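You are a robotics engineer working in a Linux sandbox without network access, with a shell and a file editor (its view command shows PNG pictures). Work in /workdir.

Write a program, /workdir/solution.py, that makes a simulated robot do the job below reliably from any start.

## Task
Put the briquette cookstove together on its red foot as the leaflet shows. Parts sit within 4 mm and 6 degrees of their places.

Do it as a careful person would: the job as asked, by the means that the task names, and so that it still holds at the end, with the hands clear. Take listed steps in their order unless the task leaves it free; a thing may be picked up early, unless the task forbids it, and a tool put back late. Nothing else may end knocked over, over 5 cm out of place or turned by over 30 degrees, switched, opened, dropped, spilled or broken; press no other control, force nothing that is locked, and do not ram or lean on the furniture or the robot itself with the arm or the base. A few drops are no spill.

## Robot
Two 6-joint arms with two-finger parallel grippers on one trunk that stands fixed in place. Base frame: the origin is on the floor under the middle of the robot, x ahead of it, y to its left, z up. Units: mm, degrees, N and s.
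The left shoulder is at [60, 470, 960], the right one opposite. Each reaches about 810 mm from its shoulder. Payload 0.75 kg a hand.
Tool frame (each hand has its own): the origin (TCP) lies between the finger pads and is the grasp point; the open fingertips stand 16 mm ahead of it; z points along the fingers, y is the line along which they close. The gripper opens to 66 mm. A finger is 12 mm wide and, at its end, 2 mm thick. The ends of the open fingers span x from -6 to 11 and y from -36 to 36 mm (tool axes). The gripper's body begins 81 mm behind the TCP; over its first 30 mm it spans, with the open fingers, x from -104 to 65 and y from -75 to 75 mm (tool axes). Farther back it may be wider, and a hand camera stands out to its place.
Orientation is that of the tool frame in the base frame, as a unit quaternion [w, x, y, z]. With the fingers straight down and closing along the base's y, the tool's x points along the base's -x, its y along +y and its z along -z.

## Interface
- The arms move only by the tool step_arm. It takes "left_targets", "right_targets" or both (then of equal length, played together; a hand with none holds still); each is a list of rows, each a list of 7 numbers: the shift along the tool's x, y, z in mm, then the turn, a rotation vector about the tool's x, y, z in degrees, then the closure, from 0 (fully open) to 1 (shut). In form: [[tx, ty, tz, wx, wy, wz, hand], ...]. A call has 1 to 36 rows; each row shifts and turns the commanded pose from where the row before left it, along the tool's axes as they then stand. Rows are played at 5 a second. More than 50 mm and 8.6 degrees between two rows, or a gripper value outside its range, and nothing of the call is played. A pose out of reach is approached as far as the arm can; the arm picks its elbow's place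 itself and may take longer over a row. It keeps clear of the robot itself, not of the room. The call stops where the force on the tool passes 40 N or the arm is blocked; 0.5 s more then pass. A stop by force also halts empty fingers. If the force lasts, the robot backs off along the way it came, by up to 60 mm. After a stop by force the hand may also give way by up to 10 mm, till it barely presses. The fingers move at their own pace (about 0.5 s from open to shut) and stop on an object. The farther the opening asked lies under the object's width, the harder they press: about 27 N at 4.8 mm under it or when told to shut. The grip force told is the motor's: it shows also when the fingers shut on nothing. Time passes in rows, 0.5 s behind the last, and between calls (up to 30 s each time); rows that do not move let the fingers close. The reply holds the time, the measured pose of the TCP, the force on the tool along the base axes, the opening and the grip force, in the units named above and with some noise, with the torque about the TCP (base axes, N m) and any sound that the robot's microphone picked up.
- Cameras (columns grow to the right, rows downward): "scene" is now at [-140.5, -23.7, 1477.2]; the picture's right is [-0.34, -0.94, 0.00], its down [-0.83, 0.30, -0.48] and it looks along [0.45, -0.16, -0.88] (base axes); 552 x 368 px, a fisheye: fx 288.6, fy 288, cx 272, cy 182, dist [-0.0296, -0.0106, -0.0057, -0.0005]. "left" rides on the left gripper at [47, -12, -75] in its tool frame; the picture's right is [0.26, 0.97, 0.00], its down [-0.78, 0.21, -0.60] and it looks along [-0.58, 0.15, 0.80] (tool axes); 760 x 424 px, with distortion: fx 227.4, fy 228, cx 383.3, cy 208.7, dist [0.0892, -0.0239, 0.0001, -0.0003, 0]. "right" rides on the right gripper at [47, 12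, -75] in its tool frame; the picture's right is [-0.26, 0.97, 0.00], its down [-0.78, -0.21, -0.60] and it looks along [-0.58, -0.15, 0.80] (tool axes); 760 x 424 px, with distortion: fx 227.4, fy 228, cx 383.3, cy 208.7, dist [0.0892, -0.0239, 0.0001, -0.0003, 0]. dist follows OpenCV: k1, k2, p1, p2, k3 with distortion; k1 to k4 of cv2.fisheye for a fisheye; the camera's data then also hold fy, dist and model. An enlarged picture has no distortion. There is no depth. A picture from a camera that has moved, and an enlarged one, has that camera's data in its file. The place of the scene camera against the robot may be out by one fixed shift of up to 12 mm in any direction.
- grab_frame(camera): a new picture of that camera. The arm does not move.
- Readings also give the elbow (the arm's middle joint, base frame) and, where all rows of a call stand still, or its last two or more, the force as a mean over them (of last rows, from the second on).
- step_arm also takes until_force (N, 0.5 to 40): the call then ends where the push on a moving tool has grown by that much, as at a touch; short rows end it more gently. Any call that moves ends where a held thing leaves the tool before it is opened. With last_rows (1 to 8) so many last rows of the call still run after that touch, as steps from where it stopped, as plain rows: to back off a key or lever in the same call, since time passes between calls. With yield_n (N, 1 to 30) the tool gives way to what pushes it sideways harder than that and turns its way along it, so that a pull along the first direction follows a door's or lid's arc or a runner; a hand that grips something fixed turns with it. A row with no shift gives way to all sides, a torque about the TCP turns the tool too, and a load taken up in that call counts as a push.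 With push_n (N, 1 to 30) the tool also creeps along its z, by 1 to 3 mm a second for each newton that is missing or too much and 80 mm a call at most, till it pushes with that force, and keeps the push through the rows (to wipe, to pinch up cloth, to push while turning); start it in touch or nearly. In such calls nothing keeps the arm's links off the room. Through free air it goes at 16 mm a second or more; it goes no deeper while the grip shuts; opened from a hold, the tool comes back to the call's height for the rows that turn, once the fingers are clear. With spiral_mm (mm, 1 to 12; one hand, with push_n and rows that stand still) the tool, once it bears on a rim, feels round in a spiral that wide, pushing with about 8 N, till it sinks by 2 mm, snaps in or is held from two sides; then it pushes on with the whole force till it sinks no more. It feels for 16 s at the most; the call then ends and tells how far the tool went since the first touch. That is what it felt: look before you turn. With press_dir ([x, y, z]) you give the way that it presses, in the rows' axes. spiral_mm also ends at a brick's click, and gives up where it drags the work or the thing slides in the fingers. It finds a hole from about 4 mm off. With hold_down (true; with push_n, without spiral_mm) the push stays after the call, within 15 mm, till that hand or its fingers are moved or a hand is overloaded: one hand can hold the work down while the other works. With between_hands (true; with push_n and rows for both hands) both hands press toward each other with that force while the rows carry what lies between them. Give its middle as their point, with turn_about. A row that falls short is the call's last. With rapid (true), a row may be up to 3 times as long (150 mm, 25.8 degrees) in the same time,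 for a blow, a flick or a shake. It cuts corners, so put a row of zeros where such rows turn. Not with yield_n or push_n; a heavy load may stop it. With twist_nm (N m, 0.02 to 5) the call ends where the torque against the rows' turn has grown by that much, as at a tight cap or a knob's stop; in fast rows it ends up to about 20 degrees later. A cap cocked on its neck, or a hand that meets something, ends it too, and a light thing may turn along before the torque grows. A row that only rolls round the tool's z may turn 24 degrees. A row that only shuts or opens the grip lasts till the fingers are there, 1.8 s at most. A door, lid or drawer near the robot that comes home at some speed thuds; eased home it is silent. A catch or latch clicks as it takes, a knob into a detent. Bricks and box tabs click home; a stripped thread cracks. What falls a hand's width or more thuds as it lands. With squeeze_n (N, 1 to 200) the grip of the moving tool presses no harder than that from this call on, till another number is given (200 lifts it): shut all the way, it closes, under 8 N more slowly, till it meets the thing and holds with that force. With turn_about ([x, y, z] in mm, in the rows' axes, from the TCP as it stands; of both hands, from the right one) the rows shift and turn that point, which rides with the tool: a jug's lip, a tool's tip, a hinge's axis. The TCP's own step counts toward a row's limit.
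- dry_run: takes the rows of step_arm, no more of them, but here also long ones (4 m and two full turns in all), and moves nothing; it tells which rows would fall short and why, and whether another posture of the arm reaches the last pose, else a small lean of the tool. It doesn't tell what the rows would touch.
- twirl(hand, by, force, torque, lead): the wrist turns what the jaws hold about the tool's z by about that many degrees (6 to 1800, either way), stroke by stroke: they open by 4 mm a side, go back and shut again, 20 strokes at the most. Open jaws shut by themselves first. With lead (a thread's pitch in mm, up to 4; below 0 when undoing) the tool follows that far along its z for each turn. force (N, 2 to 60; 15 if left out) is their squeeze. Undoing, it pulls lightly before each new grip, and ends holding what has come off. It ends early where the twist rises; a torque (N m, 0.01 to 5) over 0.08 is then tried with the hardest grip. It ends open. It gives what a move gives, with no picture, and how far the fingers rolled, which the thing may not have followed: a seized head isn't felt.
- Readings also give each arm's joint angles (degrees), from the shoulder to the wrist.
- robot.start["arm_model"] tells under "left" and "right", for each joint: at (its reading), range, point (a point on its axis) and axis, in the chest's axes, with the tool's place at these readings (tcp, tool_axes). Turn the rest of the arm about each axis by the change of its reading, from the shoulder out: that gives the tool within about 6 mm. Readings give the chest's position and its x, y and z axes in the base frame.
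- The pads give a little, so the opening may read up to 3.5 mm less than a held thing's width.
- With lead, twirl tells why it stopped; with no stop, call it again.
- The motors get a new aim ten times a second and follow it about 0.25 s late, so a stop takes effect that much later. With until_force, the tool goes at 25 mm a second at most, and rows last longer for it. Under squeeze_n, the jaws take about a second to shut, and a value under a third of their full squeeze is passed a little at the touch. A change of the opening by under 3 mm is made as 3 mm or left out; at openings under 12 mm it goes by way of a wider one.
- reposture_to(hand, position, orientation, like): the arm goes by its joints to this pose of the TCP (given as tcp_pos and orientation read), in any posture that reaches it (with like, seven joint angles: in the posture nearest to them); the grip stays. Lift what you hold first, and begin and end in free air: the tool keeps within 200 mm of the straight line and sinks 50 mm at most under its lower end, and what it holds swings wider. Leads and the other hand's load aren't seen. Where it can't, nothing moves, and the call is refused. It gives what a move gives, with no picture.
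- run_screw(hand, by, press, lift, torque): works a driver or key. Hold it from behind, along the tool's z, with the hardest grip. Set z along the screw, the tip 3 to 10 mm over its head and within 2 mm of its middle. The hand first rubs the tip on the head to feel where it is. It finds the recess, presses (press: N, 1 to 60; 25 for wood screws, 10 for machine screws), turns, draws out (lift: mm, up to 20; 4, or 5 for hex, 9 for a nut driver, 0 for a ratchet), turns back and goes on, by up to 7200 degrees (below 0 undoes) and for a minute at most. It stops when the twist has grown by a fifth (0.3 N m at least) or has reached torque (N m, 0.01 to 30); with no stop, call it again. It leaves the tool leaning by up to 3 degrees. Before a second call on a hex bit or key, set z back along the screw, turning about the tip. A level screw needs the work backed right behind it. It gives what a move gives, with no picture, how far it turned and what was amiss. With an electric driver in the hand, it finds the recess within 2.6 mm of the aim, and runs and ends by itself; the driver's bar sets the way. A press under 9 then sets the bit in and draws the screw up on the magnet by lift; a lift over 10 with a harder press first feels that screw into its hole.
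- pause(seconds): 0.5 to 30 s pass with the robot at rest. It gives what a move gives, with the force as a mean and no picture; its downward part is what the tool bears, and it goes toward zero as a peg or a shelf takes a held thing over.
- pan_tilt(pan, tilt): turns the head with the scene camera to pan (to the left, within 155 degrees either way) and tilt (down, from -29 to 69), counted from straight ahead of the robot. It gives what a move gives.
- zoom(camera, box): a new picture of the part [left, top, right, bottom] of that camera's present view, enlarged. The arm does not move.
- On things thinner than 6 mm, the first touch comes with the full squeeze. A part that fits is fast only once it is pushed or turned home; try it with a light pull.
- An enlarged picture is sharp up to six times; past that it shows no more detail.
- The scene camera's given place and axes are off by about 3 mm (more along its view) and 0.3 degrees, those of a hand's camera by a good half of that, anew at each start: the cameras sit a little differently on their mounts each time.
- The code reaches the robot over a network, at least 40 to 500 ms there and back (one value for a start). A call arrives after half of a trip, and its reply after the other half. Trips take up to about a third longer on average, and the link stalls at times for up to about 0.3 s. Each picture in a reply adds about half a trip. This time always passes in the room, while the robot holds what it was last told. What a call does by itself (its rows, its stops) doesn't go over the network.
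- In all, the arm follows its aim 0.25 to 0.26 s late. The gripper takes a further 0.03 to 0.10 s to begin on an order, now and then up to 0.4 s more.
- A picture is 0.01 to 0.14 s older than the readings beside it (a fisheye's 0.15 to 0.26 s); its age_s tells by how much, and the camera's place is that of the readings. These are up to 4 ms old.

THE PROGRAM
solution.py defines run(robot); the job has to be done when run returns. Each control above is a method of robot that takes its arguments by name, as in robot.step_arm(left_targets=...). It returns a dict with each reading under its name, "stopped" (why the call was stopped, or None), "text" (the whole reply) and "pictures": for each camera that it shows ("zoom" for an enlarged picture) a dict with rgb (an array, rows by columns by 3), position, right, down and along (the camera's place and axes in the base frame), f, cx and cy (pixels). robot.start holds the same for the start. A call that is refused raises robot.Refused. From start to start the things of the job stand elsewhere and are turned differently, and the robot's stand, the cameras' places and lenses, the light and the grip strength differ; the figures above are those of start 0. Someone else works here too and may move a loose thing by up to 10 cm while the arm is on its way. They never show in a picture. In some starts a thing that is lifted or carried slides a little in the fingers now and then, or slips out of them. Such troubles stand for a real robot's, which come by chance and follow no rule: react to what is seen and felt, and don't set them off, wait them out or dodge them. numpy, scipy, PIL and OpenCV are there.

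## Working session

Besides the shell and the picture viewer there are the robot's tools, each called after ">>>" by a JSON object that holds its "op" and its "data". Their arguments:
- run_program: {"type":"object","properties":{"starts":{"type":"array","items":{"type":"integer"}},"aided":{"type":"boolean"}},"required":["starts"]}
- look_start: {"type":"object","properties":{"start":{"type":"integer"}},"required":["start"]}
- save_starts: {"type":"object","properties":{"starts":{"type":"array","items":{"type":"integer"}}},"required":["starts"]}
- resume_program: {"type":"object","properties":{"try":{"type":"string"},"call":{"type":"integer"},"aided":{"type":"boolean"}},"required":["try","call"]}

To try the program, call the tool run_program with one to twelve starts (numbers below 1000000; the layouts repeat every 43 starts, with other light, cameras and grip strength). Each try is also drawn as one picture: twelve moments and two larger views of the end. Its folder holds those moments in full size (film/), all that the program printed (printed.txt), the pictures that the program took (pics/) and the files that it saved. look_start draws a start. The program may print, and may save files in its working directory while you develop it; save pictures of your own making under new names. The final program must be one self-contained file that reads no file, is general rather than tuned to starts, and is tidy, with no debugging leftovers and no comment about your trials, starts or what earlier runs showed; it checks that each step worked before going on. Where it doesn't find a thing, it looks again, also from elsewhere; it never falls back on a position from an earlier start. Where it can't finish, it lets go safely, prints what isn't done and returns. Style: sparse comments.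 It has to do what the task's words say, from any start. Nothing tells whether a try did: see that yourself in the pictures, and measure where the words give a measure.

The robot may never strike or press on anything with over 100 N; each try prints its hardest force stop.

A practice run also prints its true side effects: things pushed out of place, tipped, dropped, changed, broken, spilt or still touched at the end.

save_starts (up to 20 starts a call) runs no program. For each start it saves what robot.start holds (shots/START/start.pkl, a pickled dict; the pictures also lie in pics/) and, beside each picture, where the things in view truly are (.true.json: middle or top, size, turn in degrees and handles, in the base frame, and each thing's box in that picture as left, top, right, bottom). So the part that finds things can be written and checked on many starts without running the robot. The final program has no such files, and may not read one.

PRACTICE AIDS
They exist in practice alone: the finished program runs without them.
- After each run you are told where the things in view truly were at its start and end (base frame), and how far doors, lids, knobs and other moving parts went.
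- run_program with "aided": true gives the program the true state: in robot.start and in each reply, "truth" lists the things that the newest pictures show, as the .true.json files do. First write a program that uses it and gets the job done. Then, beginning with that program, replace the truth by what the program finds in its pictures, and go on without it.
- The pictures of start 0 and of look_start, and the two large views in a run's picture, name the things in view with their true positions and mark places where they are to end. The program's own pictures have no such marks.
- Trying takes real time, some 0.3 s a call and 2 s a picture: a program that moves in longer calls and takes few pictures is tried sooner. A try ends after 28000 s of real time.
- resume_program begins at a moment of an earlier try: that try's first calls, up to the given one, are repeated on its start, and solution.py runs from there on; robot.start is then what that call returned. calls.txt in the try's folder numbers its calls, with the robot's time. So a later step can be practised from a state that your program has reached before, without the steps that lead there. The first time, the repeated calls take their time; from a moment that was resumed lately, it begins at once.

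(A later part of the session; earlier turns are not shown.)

```bash
cd /workdir && ls && wc -l src/*.py && cat mk.sh && cat src/g_job.py
```

```text
bak
dev
lay.py
mk.sh
pics
runs
shots
solution.py
src
src_old
start0
    98 src/a_geom.py
   211 src/b_shapes.py
   388 src/c_vision.py
    74 src/d_table.py
   231 src/e_arm.py
   459 src/f_bench.py
   604 src/g_job.py
  2065 total
#!/bin/bash
cd /workdir; cat src/[a-y]_*.py > solution.py
[ "$1" = final ] || cat dev/hook.py $@ >> solution.py
python -c "import ast;ast.parse(open('/workdir/solution.py').read())"


# ---------------------------------------------------------------- handling the parts

# A grip: how far off the part's axis, the width gripped, the opening to come with, the heights that the pads span,
# the headings worth trying, how much less it is liked than the part's best, and how far it is shifted along the heading.
Grip = namedtuple('Grip', 'radius width opening top low headings dislike shift', defaults=[0])
GRIPS = dict(
    cup=[Grip(0, 58, 66, 22, 8, [0], 0), Grip(27.6, 2.8, 22, 22, 8, [0], 2)],
    pillar=[Grip(0, 12, 32, 51, 30, [0], 0)],
    grate=[Grip(42.2, 8.3, 26, 17, 7.5, range(0, 120, 15), 0)],
    liner=[Grip(33, 8, 24, 72, 52, [0], 0), Grip(33, 8, 25, 72, 61, [0], 3)],
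    jacket=[Grip(48.5, 3, 20, 100, 77, [0], 0), Grip(48.5, 3, 20, 100, 85, [0], 2)],
    ring=[Grip(0, 44, 66, 31, 18, [0], 0, 2.5), Grip(0, 44, 66, 31, 18, [60], 0, -2.5),
          Grip(20, 4, 18, 31, 17, (75, 90, 105), 3)],
    rest=[Grip(0, 6, 24, 39.7, 24, [0], 0), Grip(0, 42, 58, 39.7, 28, [90], 1)])
LYING_GRIPS = dict(
    pillar=[Grip(0, 12, 32, 10, 2.2, (0, 180), 0), Grip(0, 12, 21, 10, 2.2, (0, 180), 2), Grip(0, 12, 24, 10, 2.2, (0, 180), 3, 14),
            Grip(0, 12, 24, 10, 2.2, (0, 180), 3, -14)],
    rest=[Grip(0, 42, 58, 6, 2.2, (0, 180), 0), Grip(0, 42, 51, 6, 2.2, (0, 180), 2), Grip(0, 20.2, 29, 6, 2.2, [0], 3, -22),
          Grip(0, 20.2, 29, 6, 2.2, [180], 3, 22)])
SOCKET_GRIP = Grip(0, 22, 44, 32, 18, range(0, 360, 15), 0)
# Of each part: how far above its seat it meets the rim, how far above it is carried in, and the turn that leaves it the same.
Kind = namedtuple('Kind', 'entry carry period')
KINDS = dict(cup=Kind(3.6, 35, 15), pillar=Kind(17.3, 48, 15), grate=Kind(12, 42, 120), liner=Kind(13.6, 44, 15),
             jacket=Kind(13.3, 92, 15), ring=Kind(7.6, 38, 120), rest=Kind(13, 38, 180))
Plan = namedtuple('Plan', 'cost arm part grip G')


def grip_pose(grip, heading, side, tilt):
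    T = tool(rot_z(heading) @ (grip.shift, grip.radius * side, (grip.top + grip.low) / 2), heading, tilt)
    ahead = ((grip.top - grip.low) / 2 - 5 * np.sin(np.radians(abs(tilt)))) / np.cos(np.radians(tilt))
    return T @ pose(p=ahead * UP - TIP)


def ways_to_hold(part):
    """Each grip on the part as it stands, leans or lies, with its tilt and the hand's pose on the part."""
    lean = lean_of(part.world())
    grips = [(grip, np.eye(4)) for grip in GRIPS[part.name]]
    if lean > 20:
        grips += [(grip, inv(LAYS[part.name])) for grip in LYING_GRIPS.get(part.name, [])]
    for grip, frame in grips:
        for heading, side, tilt in product(grip.headings, (1, -1) if grip.radius else (1,), range(-54 * (lean > 10), 55, 9)):
            yield grip, tilt, frame @ grip_pose(grip, heading, side, tilt)


def upright(T):
    return flat(*T[:3, 3], yaw_of(T))


class Fitter(Bench):
    # ------------------------------------------------------------ choosing grips

    def turns(self, arm, part, G, W, lift):
        """The part's alike turns at W, from the easiest on the arm."""
        turns = [flat(0, 0, 0, a) for a in range(0, 360, KINDS[part.name].period)]
        return sorted(((max(arm.strain(shifted(W @ S @ G, UP * z)) for z in (0, lift)), S) for S in turns), key=lambda t: t[0])

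    def crowding(self, arm, poses, opening, obstacles):
        """A cost for how near the hand comes to things, infinite if it touches them."""
        if any(arm.joints_for(T) is None for T in poses):
            return np.inf
        bodies = [body for T in poses for body in arm.bodies(T, opening)]
        gap, height = clearance(bodies, obstacles + self.fixtures, False), clearance(bodies, [])
        return max(8 - gap, 0) / 3 if min(gap, height) > 0 else np.inf

    def best_turn(self, arm, grip, G, W, turns, others, itself=()):
        best = (np.inf, None)
        for strain, S in turns:
            if strain >= best[0]:
                break
            way = [shifted(W @ S @ G, UP * z) for z in (0, 14, 28)]
            cost = strain + self.crowding(arm, way, grip.opening, others)
            if cost < best[0] and all(clearance(arm.bodies(T, grip.opening)[:3], itself, False) > 0 for T in way):
                best = (cost, S)
        return best

    def turn_held(self, arm, seat, carry):
        G = inv(arm.held.T)
        return self.best_turn(arm, arm.grip, G, seat, self.turns(arm, arm.held, G, seat, carry), self.apart_from(arm.held))

    def plan(self, parts, seat, carry):
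        """The arm, the part and the hand's pose on it that best suit both where the part stands and the seat."""
        options = []
        for arm, part in product(self.arms, parts):
            ends = (part.world(), 55), (seat, carry)
            if max(norm((W[:3, 3] - arm.shoulder)[:2]) for W, _ in ends) > 790:
                continue
            for grip, tilt, G in ways_to_hold(part):
                if clearance(arm.bodies_at(arm.q, Node('hand', G), grip.opening)[:3], [ghost(part, np.eye(4))], False) > 0:
                    turns = [self.turns(arm, part, G, *end) for end in ends]
                    cost = grip.dislike + (tilt / (20 if grip.radius else 35)) ** 2
                    options.append((cost + turns[0][0][0] + turns[1][0][0], Plan(cost, arm, part, grip, G), turns))
        best = Plan(np.inf, None, None, None, None)
        for least, (cost, arm, part, grip, G), turns in sorted(options, key=lambda o: o[0]):
            if least >= best.cost:
                break
            here, S = self.best_turn(arm, grip, G, part.world(), turns[0], [p for p in self.parts if p is not part], [part])
            if cost + here < best.cost:
                cost += here + self.best_turn(arm, grip, G, seat, turns[1], self.apart_from(part))[0]
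                best = Plan(cost, arm, part, grip, S @ G) if cost < best.cost else best
        return best

    # ------------------------------------------------------------ taking hold and letting go

    def take_hold(self, arm, part, grip, G):
        """Brings the open fingers round the part, looking at it on the way, and shuts them."""
        base = part.parent if part.parent and part.parent.name in RACKS else part
        over = self.extent([part])[:, 2].max() - apply(part.world() @ G, TIP)[2] + 12
        arm.asked = OPEN
        if base.parent is None:
            self.belief.stir(base, 3, 1)
        self.travel(arm, shifted(part.world() @ G, UP * (over + 22)))
        self.gauge(arm)
        try:
            self.look([arm.camera], [part], self.extent(self.group(base), 25))
        except Unseen:
            self.give_up_place(part)
            raise
        if clearance(arm.bodies_at(arm.q, Node('hand', part.world() @ G), grip.opening)[:3], [p for p in self.parts if p is not part]) < -3:
            self.give_up_place(part)
            raise Trouble('there is no room for the fingers at the %s' % part.name)
        arm.grip, arm.asked = grip, grip.opening
        arm.descend(shifted(part.world() @ G, UP * over), 2.5, stride=16)
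        self.look([arm.camera], [part], self.extent(self.group(base), 15))
        arm.descend(part.world() @ G, 1.5)
        note('at grip', arm.miss(part.world() @ G))
        arm.fingers(0)
        if not arm.is_gripping():
            raise Trouble('the fingers did not close on the %s' % part.name)

    def draw_in(self, arm):
        """The shoulder does not lift cast iron at the end of its reach, so that is first slid nearer, where there is room."""
        out = (apply(arm.frames(arm.q)[0], -130 * UP) - arm.shoulder) * (1, 1, 0)
        if norm(out) > 585:
            goals = [shifted(arm.hand.T, 3 * UP - polar((norm(out) - 570) / np.cos(np.radians(a)), bearing(out) + a))
                     for a in (0, 15, -15, 30, -30, 45, -45)]
            goal = max((T for T in goals if arm.strain(T) < np.inf), default=goals[0],
                       key=lambda T: min(self.room(arm, arm.reach(T), self.obstacles(arm), False), 6))
            note('draw in', norm(out), arm.miss(goal), self.room(arm, arm.reach(goal), self.obstacles(arm), False))
            arm.straight(goal, 6)

    def pick(self, plan):
        _, arm, part, grip, G = plan
        note('plan', arm.name, part.name, plan.cost, 'width', grip.width, 'low', grip.low, 'tilt', 180 - lean_of(G))
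        self.take_hold(arm, part, grip, G)
        origin = [part.T] if not part.parent and lean_of(part.T) < 3 and part.T[2, 3] < TABLE + 3 else []
        slid = unscrew(inv(part.world() @ G) @ arm.hand.T) * (1, 0, 1, 0, 1, 0)
        if part.parent and part.parent.name in RACKS:
            self.belief.stir(part.parent, 2, 1.5)
        arm.held, arm.taken, arm.setbacks = part, inv(G @ screw(slid)), 0
        self.lifted.add(part)
        self.belief.reset(part, arm.taken, arm.hand)
        self.belief.loosen(part, (1.5, 1, 1.5, 2.5, 2.5, 2), arm.hand.T)
        if origin and part.shape.material == BLACK:
            self.draw_in(arm)
        arm.lift(42)
        if not self.holds_well(arm):
            self.put_down(arm, origin)
            raise Trouble('the %s slid in the fingers' % part.name)

    def holds_well(self, arm):
        """Looks how the part hangs in the fingers. One that is held by its wall needs half of the pads."""
        if arm.is_empty():
            raise Trouble('the %s slipped out of the fingers' % arm.held.name)
        self.look([arm.camera], [arm.held], self.extent([arm.held], 25))
        note('held', unscrew(inv(arm.taken) @ arm.held.T), arm.opening)
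        return not arm.grip.radius or arm.overlap() > 0.5

    def let_go(self, arm):
        """Opens the fingers without a jerk and draws them up clear."""
        arm.relax()
        arm.fingers(arm.grip.opening)
        rise, arm.grip, arm.held = arm.grip.top - arm.grip.low + 28, None, None
        arm.lift(rise)

    def press_home(self, arm, aim):
        """Lowers the held part in short steps till it is down or goes no further."""
        point, stalls = arm.held.T[:3, 3], 0
        height = arm.miss(aim(0), point)[2]
        while height > 0.8 and stalls < 2:
            arm.ease(aim(max(height - 3.5, -1.5)), point)
            before, height = height, arm.miss(aim(0), point)[2]
            stalls = stalls + 1 if before - height < 0.6 else 0
            note('   down', arm.miss(aim(0), point), arm.force)

    # ------------------------------------------------------------ putting a part on its seat

    def insert(self, arm, support, offset):
        """Lines the held part up over its seat, seen from two sides, and lowers it in."""
        part, kind, seat = arm.held, KINDS[arm.held.name], upright(support.world() @ offset)

        def aim(height):
            return shifted(upright(support.world() @ offset), UP * height) @ inv(part.T)

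        def error():
            return arm.miss(aim(0), part.T[:3, 3])

        def watch(touched=False):
            self.belief.loosen(part, (1.5, 0.3, 1.5, 2, 3, 1.5) if touched else (0.3, 0.1, 0.3, 0.4, 0.4, 0.3), arm.hand.T)
            self.belief.loosen(support, touched * np.array([0.3, 0.3, 0, 0, 0, 0.7]))
            self.look(cameras, [part, support], np.vstack([self.extent([part], 12), apply(seat, base * 1.3) - UP * 10]))
            note('align', error(), lean_of(part.world()))

        def is_in(depth):
            return error()[2] < max(kind.entry - depth, 2.2)

        base = part.shape.points[part.shape.points[:, 2] < 30]
        self.travel(arm, aim(kind.carry))
        ghosts = arm.bodies(aim(kind.entry + 6)) + arm.bodies()
        cameras = [arm.camera, self.watch(self.other(arm), apply(shifted(seat, UP * kind.entry), base), ghosts,
                                          apply(aim(kind.entry), arm.mount[:3, 3]))]
        watch()
        arm.descend(aim(kind.carry - 10), 3, part.T[:3, 3])
        for _ in range(4):
            arm.descend(aim(kind.entry + 11), 2, part.T[:3, 3])
            watch()
            arm.descend(aim(kind.entry + 3.5), 1.1, part.T[:3, 3], 4)
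            watch()
            if norm(error()[:2]) > 1.4:
                arm.descend(aim(kind.entry + 3), 1.1, part.T[:3, 3], 4)
            arm.free_lag = arm.lag
            self.press_home(arm, aim)
            watch(True)
            if not is_in(8):
                arm.wiggle(3)
                note('   wiggled')
                watch(True)
                if is_in(1) and not is_in(8):
                    self.press_home(arm, aim)
                    watch(True)
            if is_in(5):
                return cameras
            arm.relax()
            arm.straight(aim(kind.entry + 18))
        raise Trouble('the %s does not go into its place' % part.name)

    def check_seat(self, part, support, offset, cameras):
        """Looks whether the part has settled on its seat."""
        period, where = KINDS[part.name].period, inv(support.world()) @ part.world()
        views = [self.snap(camera, self.extent([part], 25)) for camera in cameras]

        def attempt(T, spread):
            self.belief.reset(part, T, support, spread)
            return self.fit(views, [part])

        def best_from(T):
            snug = attempt(offset @ flat(0, 0, 0, yaw_of(inv(offset) @ T)), (0.7, 0.7, 0.5, 1, 1, 3))
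            free = attempt(T, (1.2, 1.2, 2, 2, 2, 3))
            return better(snug, free, 0.08)

        state, fit = self.belief.state(), best_from(where)
        if period == 120:
            self.belief.restore(fit.after)
            where = self.best_twist(views, [part], self.solids(), np.arange(-15, 16, 1.5))
            self.belief.restore(state)
            fit = best_from(where)
        if fit.missed:
            self.lose(part)
            raise Trouble('the %s is not seen on its seat' % part.name)
        fit.adopt()
        off = inv(offset) @ part.T
        note('released', part.name, unscrew(off), fit.merit)
        if norm(off[:3, 3]) > 3 or max(lean_of(off), 1.2 * abs(wrap(yaw_of(off), period)) if period > 15 else 0) > 4:
            raise Trouble('the %s does not sit right' % part.name)

    def place(self, arm, support, offsets):
        """Puts the held part on one of these seats, the first if it can. Returns the seat, or None if none is within reach."""
        part, options = arm.held, [(np.inf, None)]
        for rank, offset in enumerate(offsets):
            cost, turn = self.turn_held(arm, upright(support.world() @ offset), KINDS[part.name].carry)
            if turn is not None:
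                options.append((cost + 5 * rank, offset @ turn))
        seat = min(options, key=lambda o: o[0])[1]
        if seat is not None:
            cameras = self.insert(arm, support, seat)
< truncated lines 302-323 >
...n one of these spots, in its rack, or wherever there is room."""
        part, rack = arm.held, self.rack_of(arm.held.name)
        if rack in self.parts and not spots and self.place(arm, rack, self.vacant(part.name, rack)) is not None:
            return
        for spot in [*spots, *self.free_spots(part)]:
            turn = self.turn_held(arm, shifted(spot, UP * 6), 24)[1]
            if turn is not None:
                break
        else:
            raise Trouble('there is no room to put the %s down' % part.name)

        def aim(height):
            return shifted(spot @ turn, UP * (height - 1.5)) @ inv(part.T)

        self.travel(arm, aim(30))
        self.belief.loosen(part, (0.5, 0.1, 0.5, 0.5, 1, 0.5), arm.hand.T)
        with suppress(Trouble):
            self.look([arm.camera], [part], self.extent([part], 60))
        arm.descend(aim(8), 3, part.T[:3, 3])
        arm.free_lag = arm.lag
        self.press_home(arm, aim)
        self.set_loose(part, shifted(spot @ turn, arm.miss(aim(0), part.T[:3, 3]) * (1, 1, 0)), 3, 3)
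        self.let_go(arm)
        self.look([arm.camera], [part], self.extent([part], 25))

    def put_aside(self, part, avoid):
        """Moves the part to a free spot. Returns False if no grip serves for that."""
        if self.plan([part], part.world(), 30).arm:
            spots = self.free_spots(part, avoid)
            for turn, spot in product((0, 60, -60) if part.name in LAYS else (0,), spots[:30:3]):
                spot = pose(rot_z(turn) @ spot[:3, :3], spot[:3, 3])
                plan = self.plan([part], spot, 30)
                if plan.arm:
                    self.pick(plan)
                    self.put_down(plan.arm, [spot] + spots)
                    return True
        return False

    def clear_away(self, part, avoid):
        """Puts the part aside, or else a part that crowds it. If neither can be done, it may not be where it seems."""
        gaps = {p: clearance([part], [p], False) for p in self.loose() if p.name in SEATS and p is not part}
        neighbours = sorted((p for p in gaps if gaps[p] < 40), key=gaps.get)
        if not self.put_aside(part, avoid) and not any(self.put_aside(p, [part, *avoid]) for p in neighbours):
            self.give_up_place(part)
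            raise Trouble('no grip on the %s serves' % part.name)


# ---------------------------------------------------------------- the job

GYRATION = 53.0


def towed(T, socket, site, length):
    """The foot's pose after it is pulled that far towards the site by one socket, behind which it swings in."""
    for _ in range(int(np.ceil(length / 10))):
        way, lever = 10 * unit(np.r_[site - T[:2, 3], 0]), T[:3, :3] @ socket
        T = flat(*(T[:3, 3] + way), yaw_of(T) + np.degrees(np.cross(lever, way)[2] / GYRATION ** 2))
    return T


class Job(Fitter):
    def __init__(self, robot):
        super().__init__(robot)
        self.foot, self.seated = self.things['foot'], {}
        self.site, self.inspected, self.tries = None, False, Counter()

    def serving(self, rack):
        return min(self.arms, key=lambda arm: norm(arm.shoulder - self.things[rack].T[:3, 3]))

    # ------------------------------------------------------------ the foot has to stand where both arms can work

    def sweep(self, site):
        here = self.foot.T[:2, 3]
        return [ghost(self.foot, flat(*p, TABLE)) for p in np.linspace(here, site, int(norm(site - here) / 40) + 2)[1:]]

    def in_the_way(self, site):
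        sweep = self.sweep(site)
        return [p for p in self.loose() if p is not self.foot and clearance(self.group(p), sweep, False) < (12 if p.name in RACKS else 22)]

    def choose_site(self):
        def awkwardness(site):
            reaches = [norm(self.serving(rack).shoulder[:2] - site) for rack in RACKS]
            return (np.maximum(np.subtract(reaches, (605, 575)) / 25, 0) ** 2).sum()

        here = self.foot.T[:2, 3]
        sites = [np.array(p) for p in product(np.arange(self.map.edge + 85, 600, 10), range(-200, 200, 10))]
        best = (awkwardness(here) - 2, here)
        for cost, site in sorted(((awkwardness(s) + norm(s - here) / 150, s) for s in sites), key=lambda c: c[0]):
            if cost >= best[0]:
                break
            blocking = self.in_the_way(site)
            if cost + len(blocking) < best[0] and not any(p.name in RACKS for p in blocking):
                best = (cost + len(blocking), site)
        return best[1]

    def plan_tow(self, site):
        """The arm, the socket and the hand's pose on the foot for a pull towards the site."""
        grip, others, options = SOCKET_GRIP, self.apart_from(self.foot), []
        length, way = min(norm(site - self.foot.T[:2, 3]), 70), unit(site - self.foot.T[:2, 3])
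        for a in THIRDS:
            socket = polar(SOCKET_RADIUS, a)
            path = [towed(self.foot.T, socket, site, length * k / 2) for k in range(3)]
            swing = abs(wrap(yaw_of(path[-1]) - yaw_of(path[0]))) / 25 + 3 * (apply(path[0], socket)[:2] @ way < path[0][:2, 3] @ way)
            for arm, heading, tilt in product(self.arms, grip.headings, range(0, 46, 9)):
                G = shifted(grip_pose(grip, heading, 1, tilt), socket)
                strain = max(arm.strain(shifted(T @ G, UP * z)) for T in path for z in (0, 45))
                options.append((strain + swing + ((tilt - 20) / 25) ** 2 - 1.5 * abs((path[1] @ G)[:2, 1] @ way), arm, socket, G, path))
        best = (np.inf,)
        for cost, arm, socket, G, path in sorted(options, key=lambda o: o[0]):
            if cost >= best[0]:
                break
            if clearance(arm.bodies_at(arm.q, Node('hand', self.foot.T @ G), grip.opening)[:3], self.group(self.foot), False) > 0:
                cost += self.crowding(arm, [T @ G for T in path], grip.opening, others)
                best = (cost, arm, socket, G) if cost < best[0] else best
        if best[0] == np.inf:
            raise Trouble('no hand gets hold of the foot')
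        note('tow', best[0], best[1].name, best[2], 'tilt', 180 - lean_of(best[3]))
        return best[1:]

    def tow(self, site):
        """Slides the foot towards the site for as long as one grip serves."""
        foot = self.foot
        arm, socket, G = self.plan_tow(site)
        self.take_hold(arm, foot, SOCKET_GRIP, G)
        arm.free_lag = arm.lag
        for _ in range(30):
            goal = towed(foot.T, socket, site, 10)
            others = [p for p in self.obstacles(arm) if not p.rides_on(foot)]
            if norm(site - foot.T[:2, 3]) < 8 or arm.strain(goal @ G) > 6 or self.room(arm, arm.reach(goal @ G), others) < 0:
                break
            inside = apply(inv(arm.hand.T) @ foot.T, socket + 25 * UP)
            arm.straight(goal @ G, 6)
            moved = apply(arm.hand.T, inside) - apply(foot.T, socket + 25 * UP)
            share = np.clip(moved[:2] @ unit(site - foot.T[:2, 3]) / 10, 0, 2)
            T = flat(0, 0, 0, yaw_of(foot.T) + share * wrap(yaw_of(goal) - yaw_of(foot.T)))
            foot.T = shifted(T, apply(foot.T, socket) + moved * (1, 1, 0) - apply(T, socket))
            self.belief.loosen(foot, (1.5, 1.5, 0, 0, 0, 3), foot.T @ pose(p=socket))
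            self.look([arm.camera, self.scene], [foot], self.extent([foot], 15))
            off = apply(inv(foot.T @ G) @ arm.hand.T, (0, 0, 8)) - (0, 0, 8)
            note('   towed', foot.T[:2, 3], yaw_of(foot.T), off, arm.opening, arm.force, arm.lag)
            if norm(off) > 8 or not arm.is_gripping():
                break
        self.let_go(arm)
        self.belief.loosen(foot, (2, 2, 0, 0, 0, 2))
        self.look([arm.camera, self.scene], [foot], self.extent([foot], 15))

    def set_foot(self):
        site = self.choose_site()
        note('site', site, 'from', self.foot.T[:2, 3], 'edge', self.map.edge)
        for _ in range(10):
            if norm(site - self.foot.T[:2, 3]) < 14:
                self.site = site
                return
            for part in self.in_the_way(site):
                if part.name in RACKS:
                    raise Trouble('the %s is in the way of the foot' % part.name)
                self.clear_away(part, self.sweep(site))
            self.review()
            self.tow(site)
        raise Trouble('the foot does not come within reach')

    # ------------------------------------------------------------ the steps of the leaflet

    def free_seats(self, name):
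        """The places still to be filled, as poses on their support, from the farthest."""
        support, taken = self.things[SEATS[name][0]], [T[:3, 3] for part, T in self.seated.items() if part.name == name]
        shoulder = self.serving('block' if name == 'pillar' else 'holder').shoulder
        return sorted((T for T in self.places(name, support) if all(norm(T[:3, 3] - p) > 20 for p in taken)),
                      key=lambda T: -norm(apply(support.world(), T[:3, 3]) - shoulder))

    def choose_part(self, name):
        """Strays go first. A seat that no grip on a spare part serves is filled from a seat that can be filled again."""
        def plan_for(parts, offset):
            return self.plan(parts, upright(support.world() @ offset), KINDS[name].carry)

        def best_of(parts):
            options = []
            for rank, offset in enumerate(self.free_seats(name)):
                if all(plan.cost > 5 * rank for plan in options):
                    plan = plan_for(parts, offset)
                    options.append(plan._replace(cost=plan.cost + 5 * rank))
            return min(options, key=lambda plan: plan.cost)

        support, spare = self.things[SEATS[name][0]], [part for part in self.stock[name] if part not in self.seated]
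        spare = [part for part in spare if not part.parent or part.parent.name not in RACKS] or spare
        best = best_of(spare)
        if best.cost > 12:
            shift = best_of([part for part, seat in self.seated.items() if part.name == name and plan_for(spare, seat).arm])
            best = shift if shift.cost + 12 < best.cost else best
        return best if best.arm else best._replace(part=spare[0])

    def fit_part(self, name):
        support = self.things[SEATS[name][0]]
        if not self.carrier():
            self.review()
            plan = self.choose_part(name)
            if plan.arm is None:
                return self.clear_away(plan.part, [self.foot])
            self.seated.pop(plan.part, None)
            self.pick(plan)
        arm = self.carrier()
        part, seat = arm.held, self.place(arm, support, self.free_seats(name))
        if seat is None:
            return self.put_down(arm)
        self.seated[part] = seat

    def free_hand(self, arm):
        """Lets go of what was not lifted, notes a part that has left the fingers, and raises one that is still held."""
        arm.relax()
        if arm.held and arm.is_empty():
            self.belief.attach(arm.held, self.scene)
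            self.lose(arm.held)
            arm.held = None
        if not arm.held:
            self.let_go(arm)
        elif self.room(arm, arm.q, self.obstacles(arm)) < 5:
            arm.lift(KINDS[arm.held.name].carry)

    def recover(self):
        """Looks the table over anew. A held part is put down if the hold is poor, or if something has to be searched for."""
        for arm in self.arms:
            if arm.grip:
                self.free_hand(arm)
        self.survey()
        arm = self.carrier()
        if arm:
            arm.setbacks += 1
            if arm.setbacks > 2 or self.missing or not self.holds_well(arm):
                self.put_down(arm)
                self.survey()
        if self.missing:
            raise Trouble('the %s is not to be found' % self.missing[0].name)

    def inspect(self):
        """Looks the finished stove over from both sides: later steps may have shifted the ring or a rest."""
        ring = self.things['ring']
        target = apply(ring.world(), ring.shape.points[ring.shape.points[:, 2] > 20])
        self.park(self.right)
        cameras = [self.watch(self.left, target, self.right.bodies(), self.right.shoulder)]
        cameras.append(self.watch(self.right, target, self.left.bodies(), cameras[0].world()[:3, 3]))
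        for part in [ring, *self.stock['rest']]:
            offset = self.seated.pop(part)
            self.check_seat(part, part.parent, offset, cameras)
            self.seated[part] = offset
        self.inspected = True

    def steps_left(self):
        strayed = self.site is None or norm(self.site - self.foot.T[:2, 3]) > 30
        steps = ['foot'] * bool(strayed and self.tries['foot'] < 5) + [name for name in SEATS if self.free_seats(name)]
        return steps + ['check'] * bool(steps or not self.inspected)

    def work(self):
        """Takes the steps in their order, recovering from what goes wrong, till one has failed too often."""
        trouble, setbacks = None, Counter()
        while self.steps_left():
            step = 'search'
            try:
                if trouble or self.missing:
                    self.recover()
                trouble, step = None, self.steps_left()[0]
                for arm in self.arms:
                    if arm.held and arm.held.name != step:
                        self.put_down(arm)
                {'foot': self.set_foot, 'check': self.inspect}.get(step, lambda: self.fit_part(step))()
            except Exception as error:
                note('TROUBLE', error, '' if isinstance(error, Trouble) else traceback.format_exc())
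                trouble = error
                setbacks[step] += 1
                if setbacks[step] % 4 == 2:
                    for arm in self.arms:
                        arm.distrust()
            self.tries[step] += 1
            if self.tries[step] > (6 if step == 'search' else 16):
                raise trouble or Trouble('no grip on the %s serves' % step)

    def set_down_here(self, arm):
        """Lowers what the hand holds onto whatever is under it."""
        for _ in range(60):
            before = arm.hand.T[2, 3]
            arm.ease(shifted(arm.hand.T, -6 * UP))
            if before - arm.hand.T[2, 3] < 1 and arm.force[2] > 8:
                return

    def withdraw(self):
        """Leaves both hands empty and clear of everything."""
        for arm in self.arms:
            for set_down in (self.put_down, self.put_down, self.set_down_here):
                with suppress(Exception):
                    if arm.held and not arm.is_empty():
                        set_down(arm)
                    if arm.grip:
                        self.let_go(arm)
        for arm in self.arms * 2:
            with suppress(Exception):
                if arm.grip:
                    self.let_go(arm)
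                self.park(arm)


def run(robot):
    job = Job(robot)
    try:
        job.work()
    except Exception as error:
        note(traceback.format_exc())
        print('Stopped: %s. Not done: %s.' % (error, ', '.join(job.steps_left())))
    job.withdraw()
```

```bash
cd /workdir && sed -n 258,290p src/g_job.py; cat src/f_bench.py | head -250
```

```text
        if fit.missed:
            self.lose(part)
            raise Trouble('the %s is not seen on its seat' % part.name)
        fit.adopt()
        off = inv(offset) @ part.T
        note('released', part.name, unscrew(off), fit.merit)
        if norm(off[:3, 3]) > 3 or max(lean_of(off), 1.2 * abs(wrap(yaw_of(off), period)) if period > 15 else 0) > 4:
            raise Trouble('the %s does not sit right' % part.name)

    def place(self, arm, support, offsets):
        """Puts the held part on one of these seats, the first if it can. Returns the seat, or None if none is within reach."""
        part, options = arm.held, [(np.inf, None)]
        for rank, offset in enumerate(offsets):
            cost, turn = self.turn_held(arm, upright(support.world() @ offset), KINDS[part.name].carry)
            if turn is not None:
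                options.append((cost + 5 * rank, offset @ turn))
        seat = min(options, key=lambda o: o[0])[1]
        if seat is not None:
            cameras = self.insert(arm, support, seat)
            self.belief.attach(part, support)
            self.let_go(arm)
            self.check_seat(part, support, seat, cameras)
        return seat

    # ------------------------------------------------------------ putting a part aside

    def free_spots(self, part, avoid=()):
        """Poses on the bare table within easy reach of the nearest arm, from the best."""
        shoulder = min((arm.shoulder for arm in self.arms), key=lambda s: norm(s - part.world()[:3, 3]))
        others, spots, easy = self.apart_from(part), [], 400 if part.name in LAYS else 520
        for x, y in product(np.arange(self.map.edge + 75, 720, 30), range(-630, 631, 30)):
            out = (x, y) - shoulder[:2]
            T = on_table(part, x, y, bearing(out))


# ---------------------------------------------------------------- the workbench: seeing and travelling

# Of each thing: the radius and height of its blot when it is loose on the table, and the turn after which it looks the same.
BLOTS = dict(foot=(78, 12, 120), grate=(52, 10, 120), ring=(54, 14, 120), block=(42, 20, 180), holder=(42, 12, 180),
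             liner=(42, 36, 0), jacket=(56, 50, 0), cup=(30, 11, 0), pillar=(12, 6, 360), rest=(18, 5, 360))
# In the leaflet's order: what each part rests on, and how far from its axis and how high.
SEATS = dict(cup=('foot', 0, 14), pillar=('foot', SOCKET_RADIUS, 14.7), grate=('foot', 0, 66.7), liner=('grate', 0, 4.4),
             jacket=('grate', 0, 4.7), ring=('jacket', 0, 92.4), rest=('ring', SLOT_RADIUS, 13))
# The slender parts stand in a rack, at this height; out of it they lie flat.
RACKS = dict(block=('pillar', 6), holder=('rest', 10))
LAYS = dict(pillar=pose(rot_y(90), (-31, 0, 5.8)), rest=pose(rot_y(90) @ rot_z(90), (-31, 0, 3)))
LOOKOUTS = (400, 400, 0), (500, 330, -60)


def on_table(thing, x, y, yaw):
    return flat(x, y, TABLE, yaw) @ LAYS.get(thing.name, np.eye(4))


def stances(part):
    """The turns in which a part may have come to rest after a fall."""
    standing = [rot_z(yaw) for yaw in range(0, KINDS[part.name].period, 30)]
    if part.name not in LAYS:
        return standing
    lying = [rot_z(yaw) @ rot_y(lean) @ roll for yaw in range(0, 360, 30) for lean in (55, 90, 125) for roll in standing[::3]]
    return standing + lying + [R @ rot_y(180) for R in standing]


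def middle_of(body):
    return apply(body.world(), body.shape.centre)


def around(points, margin):
    return np.vstack([points + margin * s * e for e in np.eye(3) for s in (1, -1)])


def ghost(part, T):
    return Node(part.name, T, None, part.shape)


def hidden(points, eye, solids):
    return (first_hit(solids, eye, unit(points - eye), -0.5)[0] < norm(points - eye) - 25).mean()


def clearance(movers, obstacles, table=True):
    """The least gap between two sets of bodies, beyond their margins."""
    gap = 80.0
    placed = [(o.shape, o.world()) for o in obstacles]
    centres = np.array([apply(W, shape.centre) for shape, W in placed]).reshape(-1, 3)
    radii = np.array([shape.radius + shape.margin for shape, _ in placed])
    for shape, W in ((body.shape, body.world()) for body in movers):
        P = apply(W, shape.points)
        if table:
            gap = min(gap, P[:, 2].min() - TABLE - shape.margin)
        for i in np.flatnonzero(norm(centres - apply(W, shape.centre)) - radii - shape.radius - shape.margin < gap):
            near = P[norm(P - centres[i]) < radii[i] + gap + shape.margin]
            if len(near):
                other, frame = placed[i]
                gap = min(gap, other.distance(apply(inv(frame), near)).min() - shape.margin - other.margin)
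    return gap


class Bench:
    def __init__(self, robot):
        self.robot, self.belief, self.shapes = robot, Belief(), make_shapes()
        self.left, self.right = self.arms = [Arm(robot, self.belief, side) for side in (1, -1)]
        self.lenses = dict(robot.start['pictures'])
        self.things = {name: self.add(name) for name in BLOTS if name not in LAYS}
        self.stock = {name: [thing] for name, thing in self.things.items()}
        for name in LAYS:
            rack = self.rack_of(name)
            self.stock[name] = [self.add(name, T, rack, (0.5, 0.5, 0, 1.2, 1.2, 1.5)) for T in self.places(name, rack)]
        self.parts, self.missing, self.lifted, self.dead_ends = [], list(self.things.values()), set(), []
        self.fixtures = [Node('platform', shape=make_platform())]
        self.scene = None
        for arm in self.arms:
            self.gauge(arm, View(self.lenses[arm.name], arm.camera))

    def other(self, arm):
        return self.arms[arm is self.left]

    def carrier(self):
        return next((arm for arm in self.arms if arm.held), None)

    def add(self, name, T=np.eye(4), parent=None, spread=(0,) * 6):
        return self.belief.add(Node(name, T, parent, self.shapes[name]), spread)

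    def group(self, node):
        return [p for p in self.parts if p.rides_on(node)]

    def apart_from(self, node):
        return [p for p in self.parts if not p.rides_on(node)]

    def loose(self):
        return [p for p in self.parts if p.parent is None]

    def solids(self):
        return self.parts + self.left.bodies() + self.right.bodies()

    def rack_of(self, name):
        return next((self.things[rack] for rack, (content, _) in RACKS.items() if content == name), None)

    def places(self, name, support):
        """Where such parts stand on that rack or support."""
        if support.name in RACKS:
            return [flat(0, k * RACK_PITCH, RACKS[support.name][1]) for k in (-1, 0, 1)]
        _, radius, height = SEATS[name]
        turn = flat(0, 0, 0, yaw_of(self.things['foot'].T) - yaw_of(support.world()) if name == 'ring' else 0)
        return [turn @ pose(rot_z(a), polar(radius, a, height)) for a in (THIRDS if radius else (0,))]

    def vacant(self, name, support):
        taken = [p.T[:3, 3] for p in self.parts if p.name == name and p.parent is support]
        return [T for T in self.places(name, support) if all(norm(T[:3, 3] - p) > 25 for p in taken)]

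    def set_loose(self, thing, T, shift, turn):
        self.belief.reset(thing, T, None)
        self.belief.stir(thing, shift, turn)

    # ------------------------------------------------------------ pictures

    def snap(self, camera, points=None):
        """A new picture, enlarged round the points if there are any."""
        if points is None:
            pic = self.robot.grab_frame(camera=camera.name)['pictures'][camera.name]
        else:
            lens = View(self.lenses[camera.name], camera)
            uv = np.clip(lens.project(points), 0, lens.size - 1)
            frame = np.array([1.0, 1.0]) if camera is self.scene else lens.size / lens.size[1]
            half = frame * np.clip((np.ptp(uv, axis=0) / 2 / frame).max() + 6, 36, lens.size[1] / 2 - 2)
            middle = np.clip((uv.min(0) + uv.max(0)) / 2, half, lens.size - 1 - half)
            box = [int(v) for v in (*(middle - half), *(middle + half))]
            pic = self.robot.zoom(camera=camera.name, box=box)['pictures']['zoom']
        for arm in self.arms:
            if camera is arm.camera:
                arm.follow(camera_pose(pic) @ inv(arm.mount))
        return View(pic, camera)

    def extent(self, bodies, margin=0.0):
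        return around(np.vstack([apply(b.world(), b.shape.corners) for b in bodies]), margin)

    def doubt(self, body, camera):
        spread = self.belief.spread(body, camera)
        return norm(spread[:3]) + np.radians(norm(spread[3:])) * body.shape.radius

    def fit(self, views, focus, bodies=None):
        """The best of a fit from the present belief and fits after ever narrower searches; it is not yet adopted."""
        def new():
            return Fit(self.belief, views, bodies or self.parts, self.solids())

        fit = new().refine((2.5, 1.5, 1)).judge(focus)
        if fit.merit < GOOD or max(self.doubt(body, view.camera) for view in views for body in focus) > 8:
            wide = new().search().refine().judge(focus)
            fit = better(fit, wide, 0)
            for x in wide.rivals:
                if fit.merit < GOOD:
                    fit = better(fit, new().move(x).refine().judge(focus))
        for within in (6, 2.5):
            if fit.merit < GOOD:
                fit = better(fit, new().move(fit.x).search(within=within).refine((within / 2, 1.3, 1)).judge(focus))
        return fit

    def loose_fit(self, views, focus):
        """A fit that allows for hands that are further off than believed, and for a part that has slid in the fingers."""
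        state, carrier, fits = self.belief.state(), next((arm for arm in self.arms if arm.held in focus), None), []
        for arm in self.arms:
            self.belief.loosen(arm.hand, (3, 3, 3, 1, 1, 1))
        if carrier and len(focus) > 1:
            for view in views:
                fit = self.fit([view], [body for body in focus if body is not carrier.held], self.apart_from(carrier.held))
                if not fit.missed:
                    fit.adopt()
        for slide in (0, -9, -18, 9):
            if carrier:
                self.belief.reset(carrier.held, carrier.taken @ flat(0, 0, slide), carrier.hand)
                self.belief.loosen(carrier.held, (4.5, 1, 4.5, 3, 10, 3), carrier.hand.T)
            fits.append(self.fit(views, focus))
            if fits[-1].merit > GOOD or not carrier:
                break
        self.belief.restore(state)
        return max(fits, key=lambda f: f.merit)

    def gauge(self, arm, view=None):
        """Finds the fingertips in the hand's own picture, till it is known how the camera sits."""
        if self.belief.spread(arm.camera, arm.hand)[:3].max() > 0.6:
            view, bodies = view or self.snap(arm.camera), arm.bodies()
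            fit = Fit(self.belief, [view], bodies[:2], self.parts + bodies).search().refine()
            seen = sum(t.confirmed(0.9).mean() > 0.78 for t in fit.traces) == 2
            fit.undo()
            if seen:
                fit.adopt()
            note('gauge', arm.name, seen, unscrew(inv(arm.mount) @ arm.camera.T), self.belief.spread(arm.camera, arm.hand) * 10)

    def look(self, cameras, focus, points):
        """Fits all that the cameras see round the points. The bodies in focus have to be where they are believed to be."""
        for thing in self.loose():
            self.belief.stir(thing, 0.15, 0.1)
        views = [self.snap(c, None if max(self.doubt(b, c) for b in focus) > 14 else points) for c in cameras]
        fit = self.fit(views, focus)
        if fit.merit < GOOD:
            fit = better(fit, self.loose_fit(views, focus))
        if fit.missed:
            raise Unseen('the %s is not seen where it should be' % fit.missed[0].name)
        fit.adopt()
        doubted = [thing for thing in self.loose() if fit.refutes(thing)]
        for thing in doubted:
            self.belief.stir(thing, 3, 2)
        if doubted:
            self.review()

    # ------------------------------------------------------------ the survey

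    def overview(self, test):
        """Enlarged views of the whole table, and the loose things for which the test of their fit holds."""
        views = [self.snap(self.scene, [(x, y + dy, TABLE) for x in (330, 760) for dy in (-250, 250)]) for y in (380, 0, -380)]
        fit = Fit(self.belief, views, self.parts, self.solids()).refine((1.5,))
        picked = [thing for thing in self.loose() if test(fit, thing)]
        fit.undo()
        return views, picked

    def review(self):
        for thing in self.overview(lambda fit, thing: fit.refutes(thing, 4))[1]:
            raise Trouble('the %s has been moved' % thing.name)

    def survey(self):
        """With the empty hands out of the way, finds every loose thing that is not where it was last seen."""
        for arm in self.arms:
            self.park(arm)
        if self.scene is None:
            self.face_table()
        self.map = TableMap(self.snap(self.scene), self.solids())
        views, moved = self.overview(lambda fit, thing: fit.support(thing)[1] >= 20 and not fit.confirms(thing))
        for thing in moved:
            self.lose(thing)
        self.seek(self.map, views, {self.scene, self.second_eye()})
        for (x, y, heading), arm in product(LOOKOUTS, self.arms):
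            if self.missing and not self.carrier():
                self.travel(arm, tool((x, y * arm.side, 1020), heading * arm.side, 0))
                view = self.take_bearings(arm.camera)
                self.seek(TableMap(view, self.solids()), [view], {arm.camera})
                self.park(arm)

    def take_bearings(self, camera):
        view = self.snap(camera)
        Fit(self.belief, [view], self.parts, self.solids()).search().refine().undo().adopt()
        return view

    def second_eye(self):
        """One picture does not tell how a fallen part lies, so a hand's camera is brought to where it fell."""
        places = [np.r_[middle_of(part)[:2], TABLE + 45] for part in self.missing if part in self.lifted]
```

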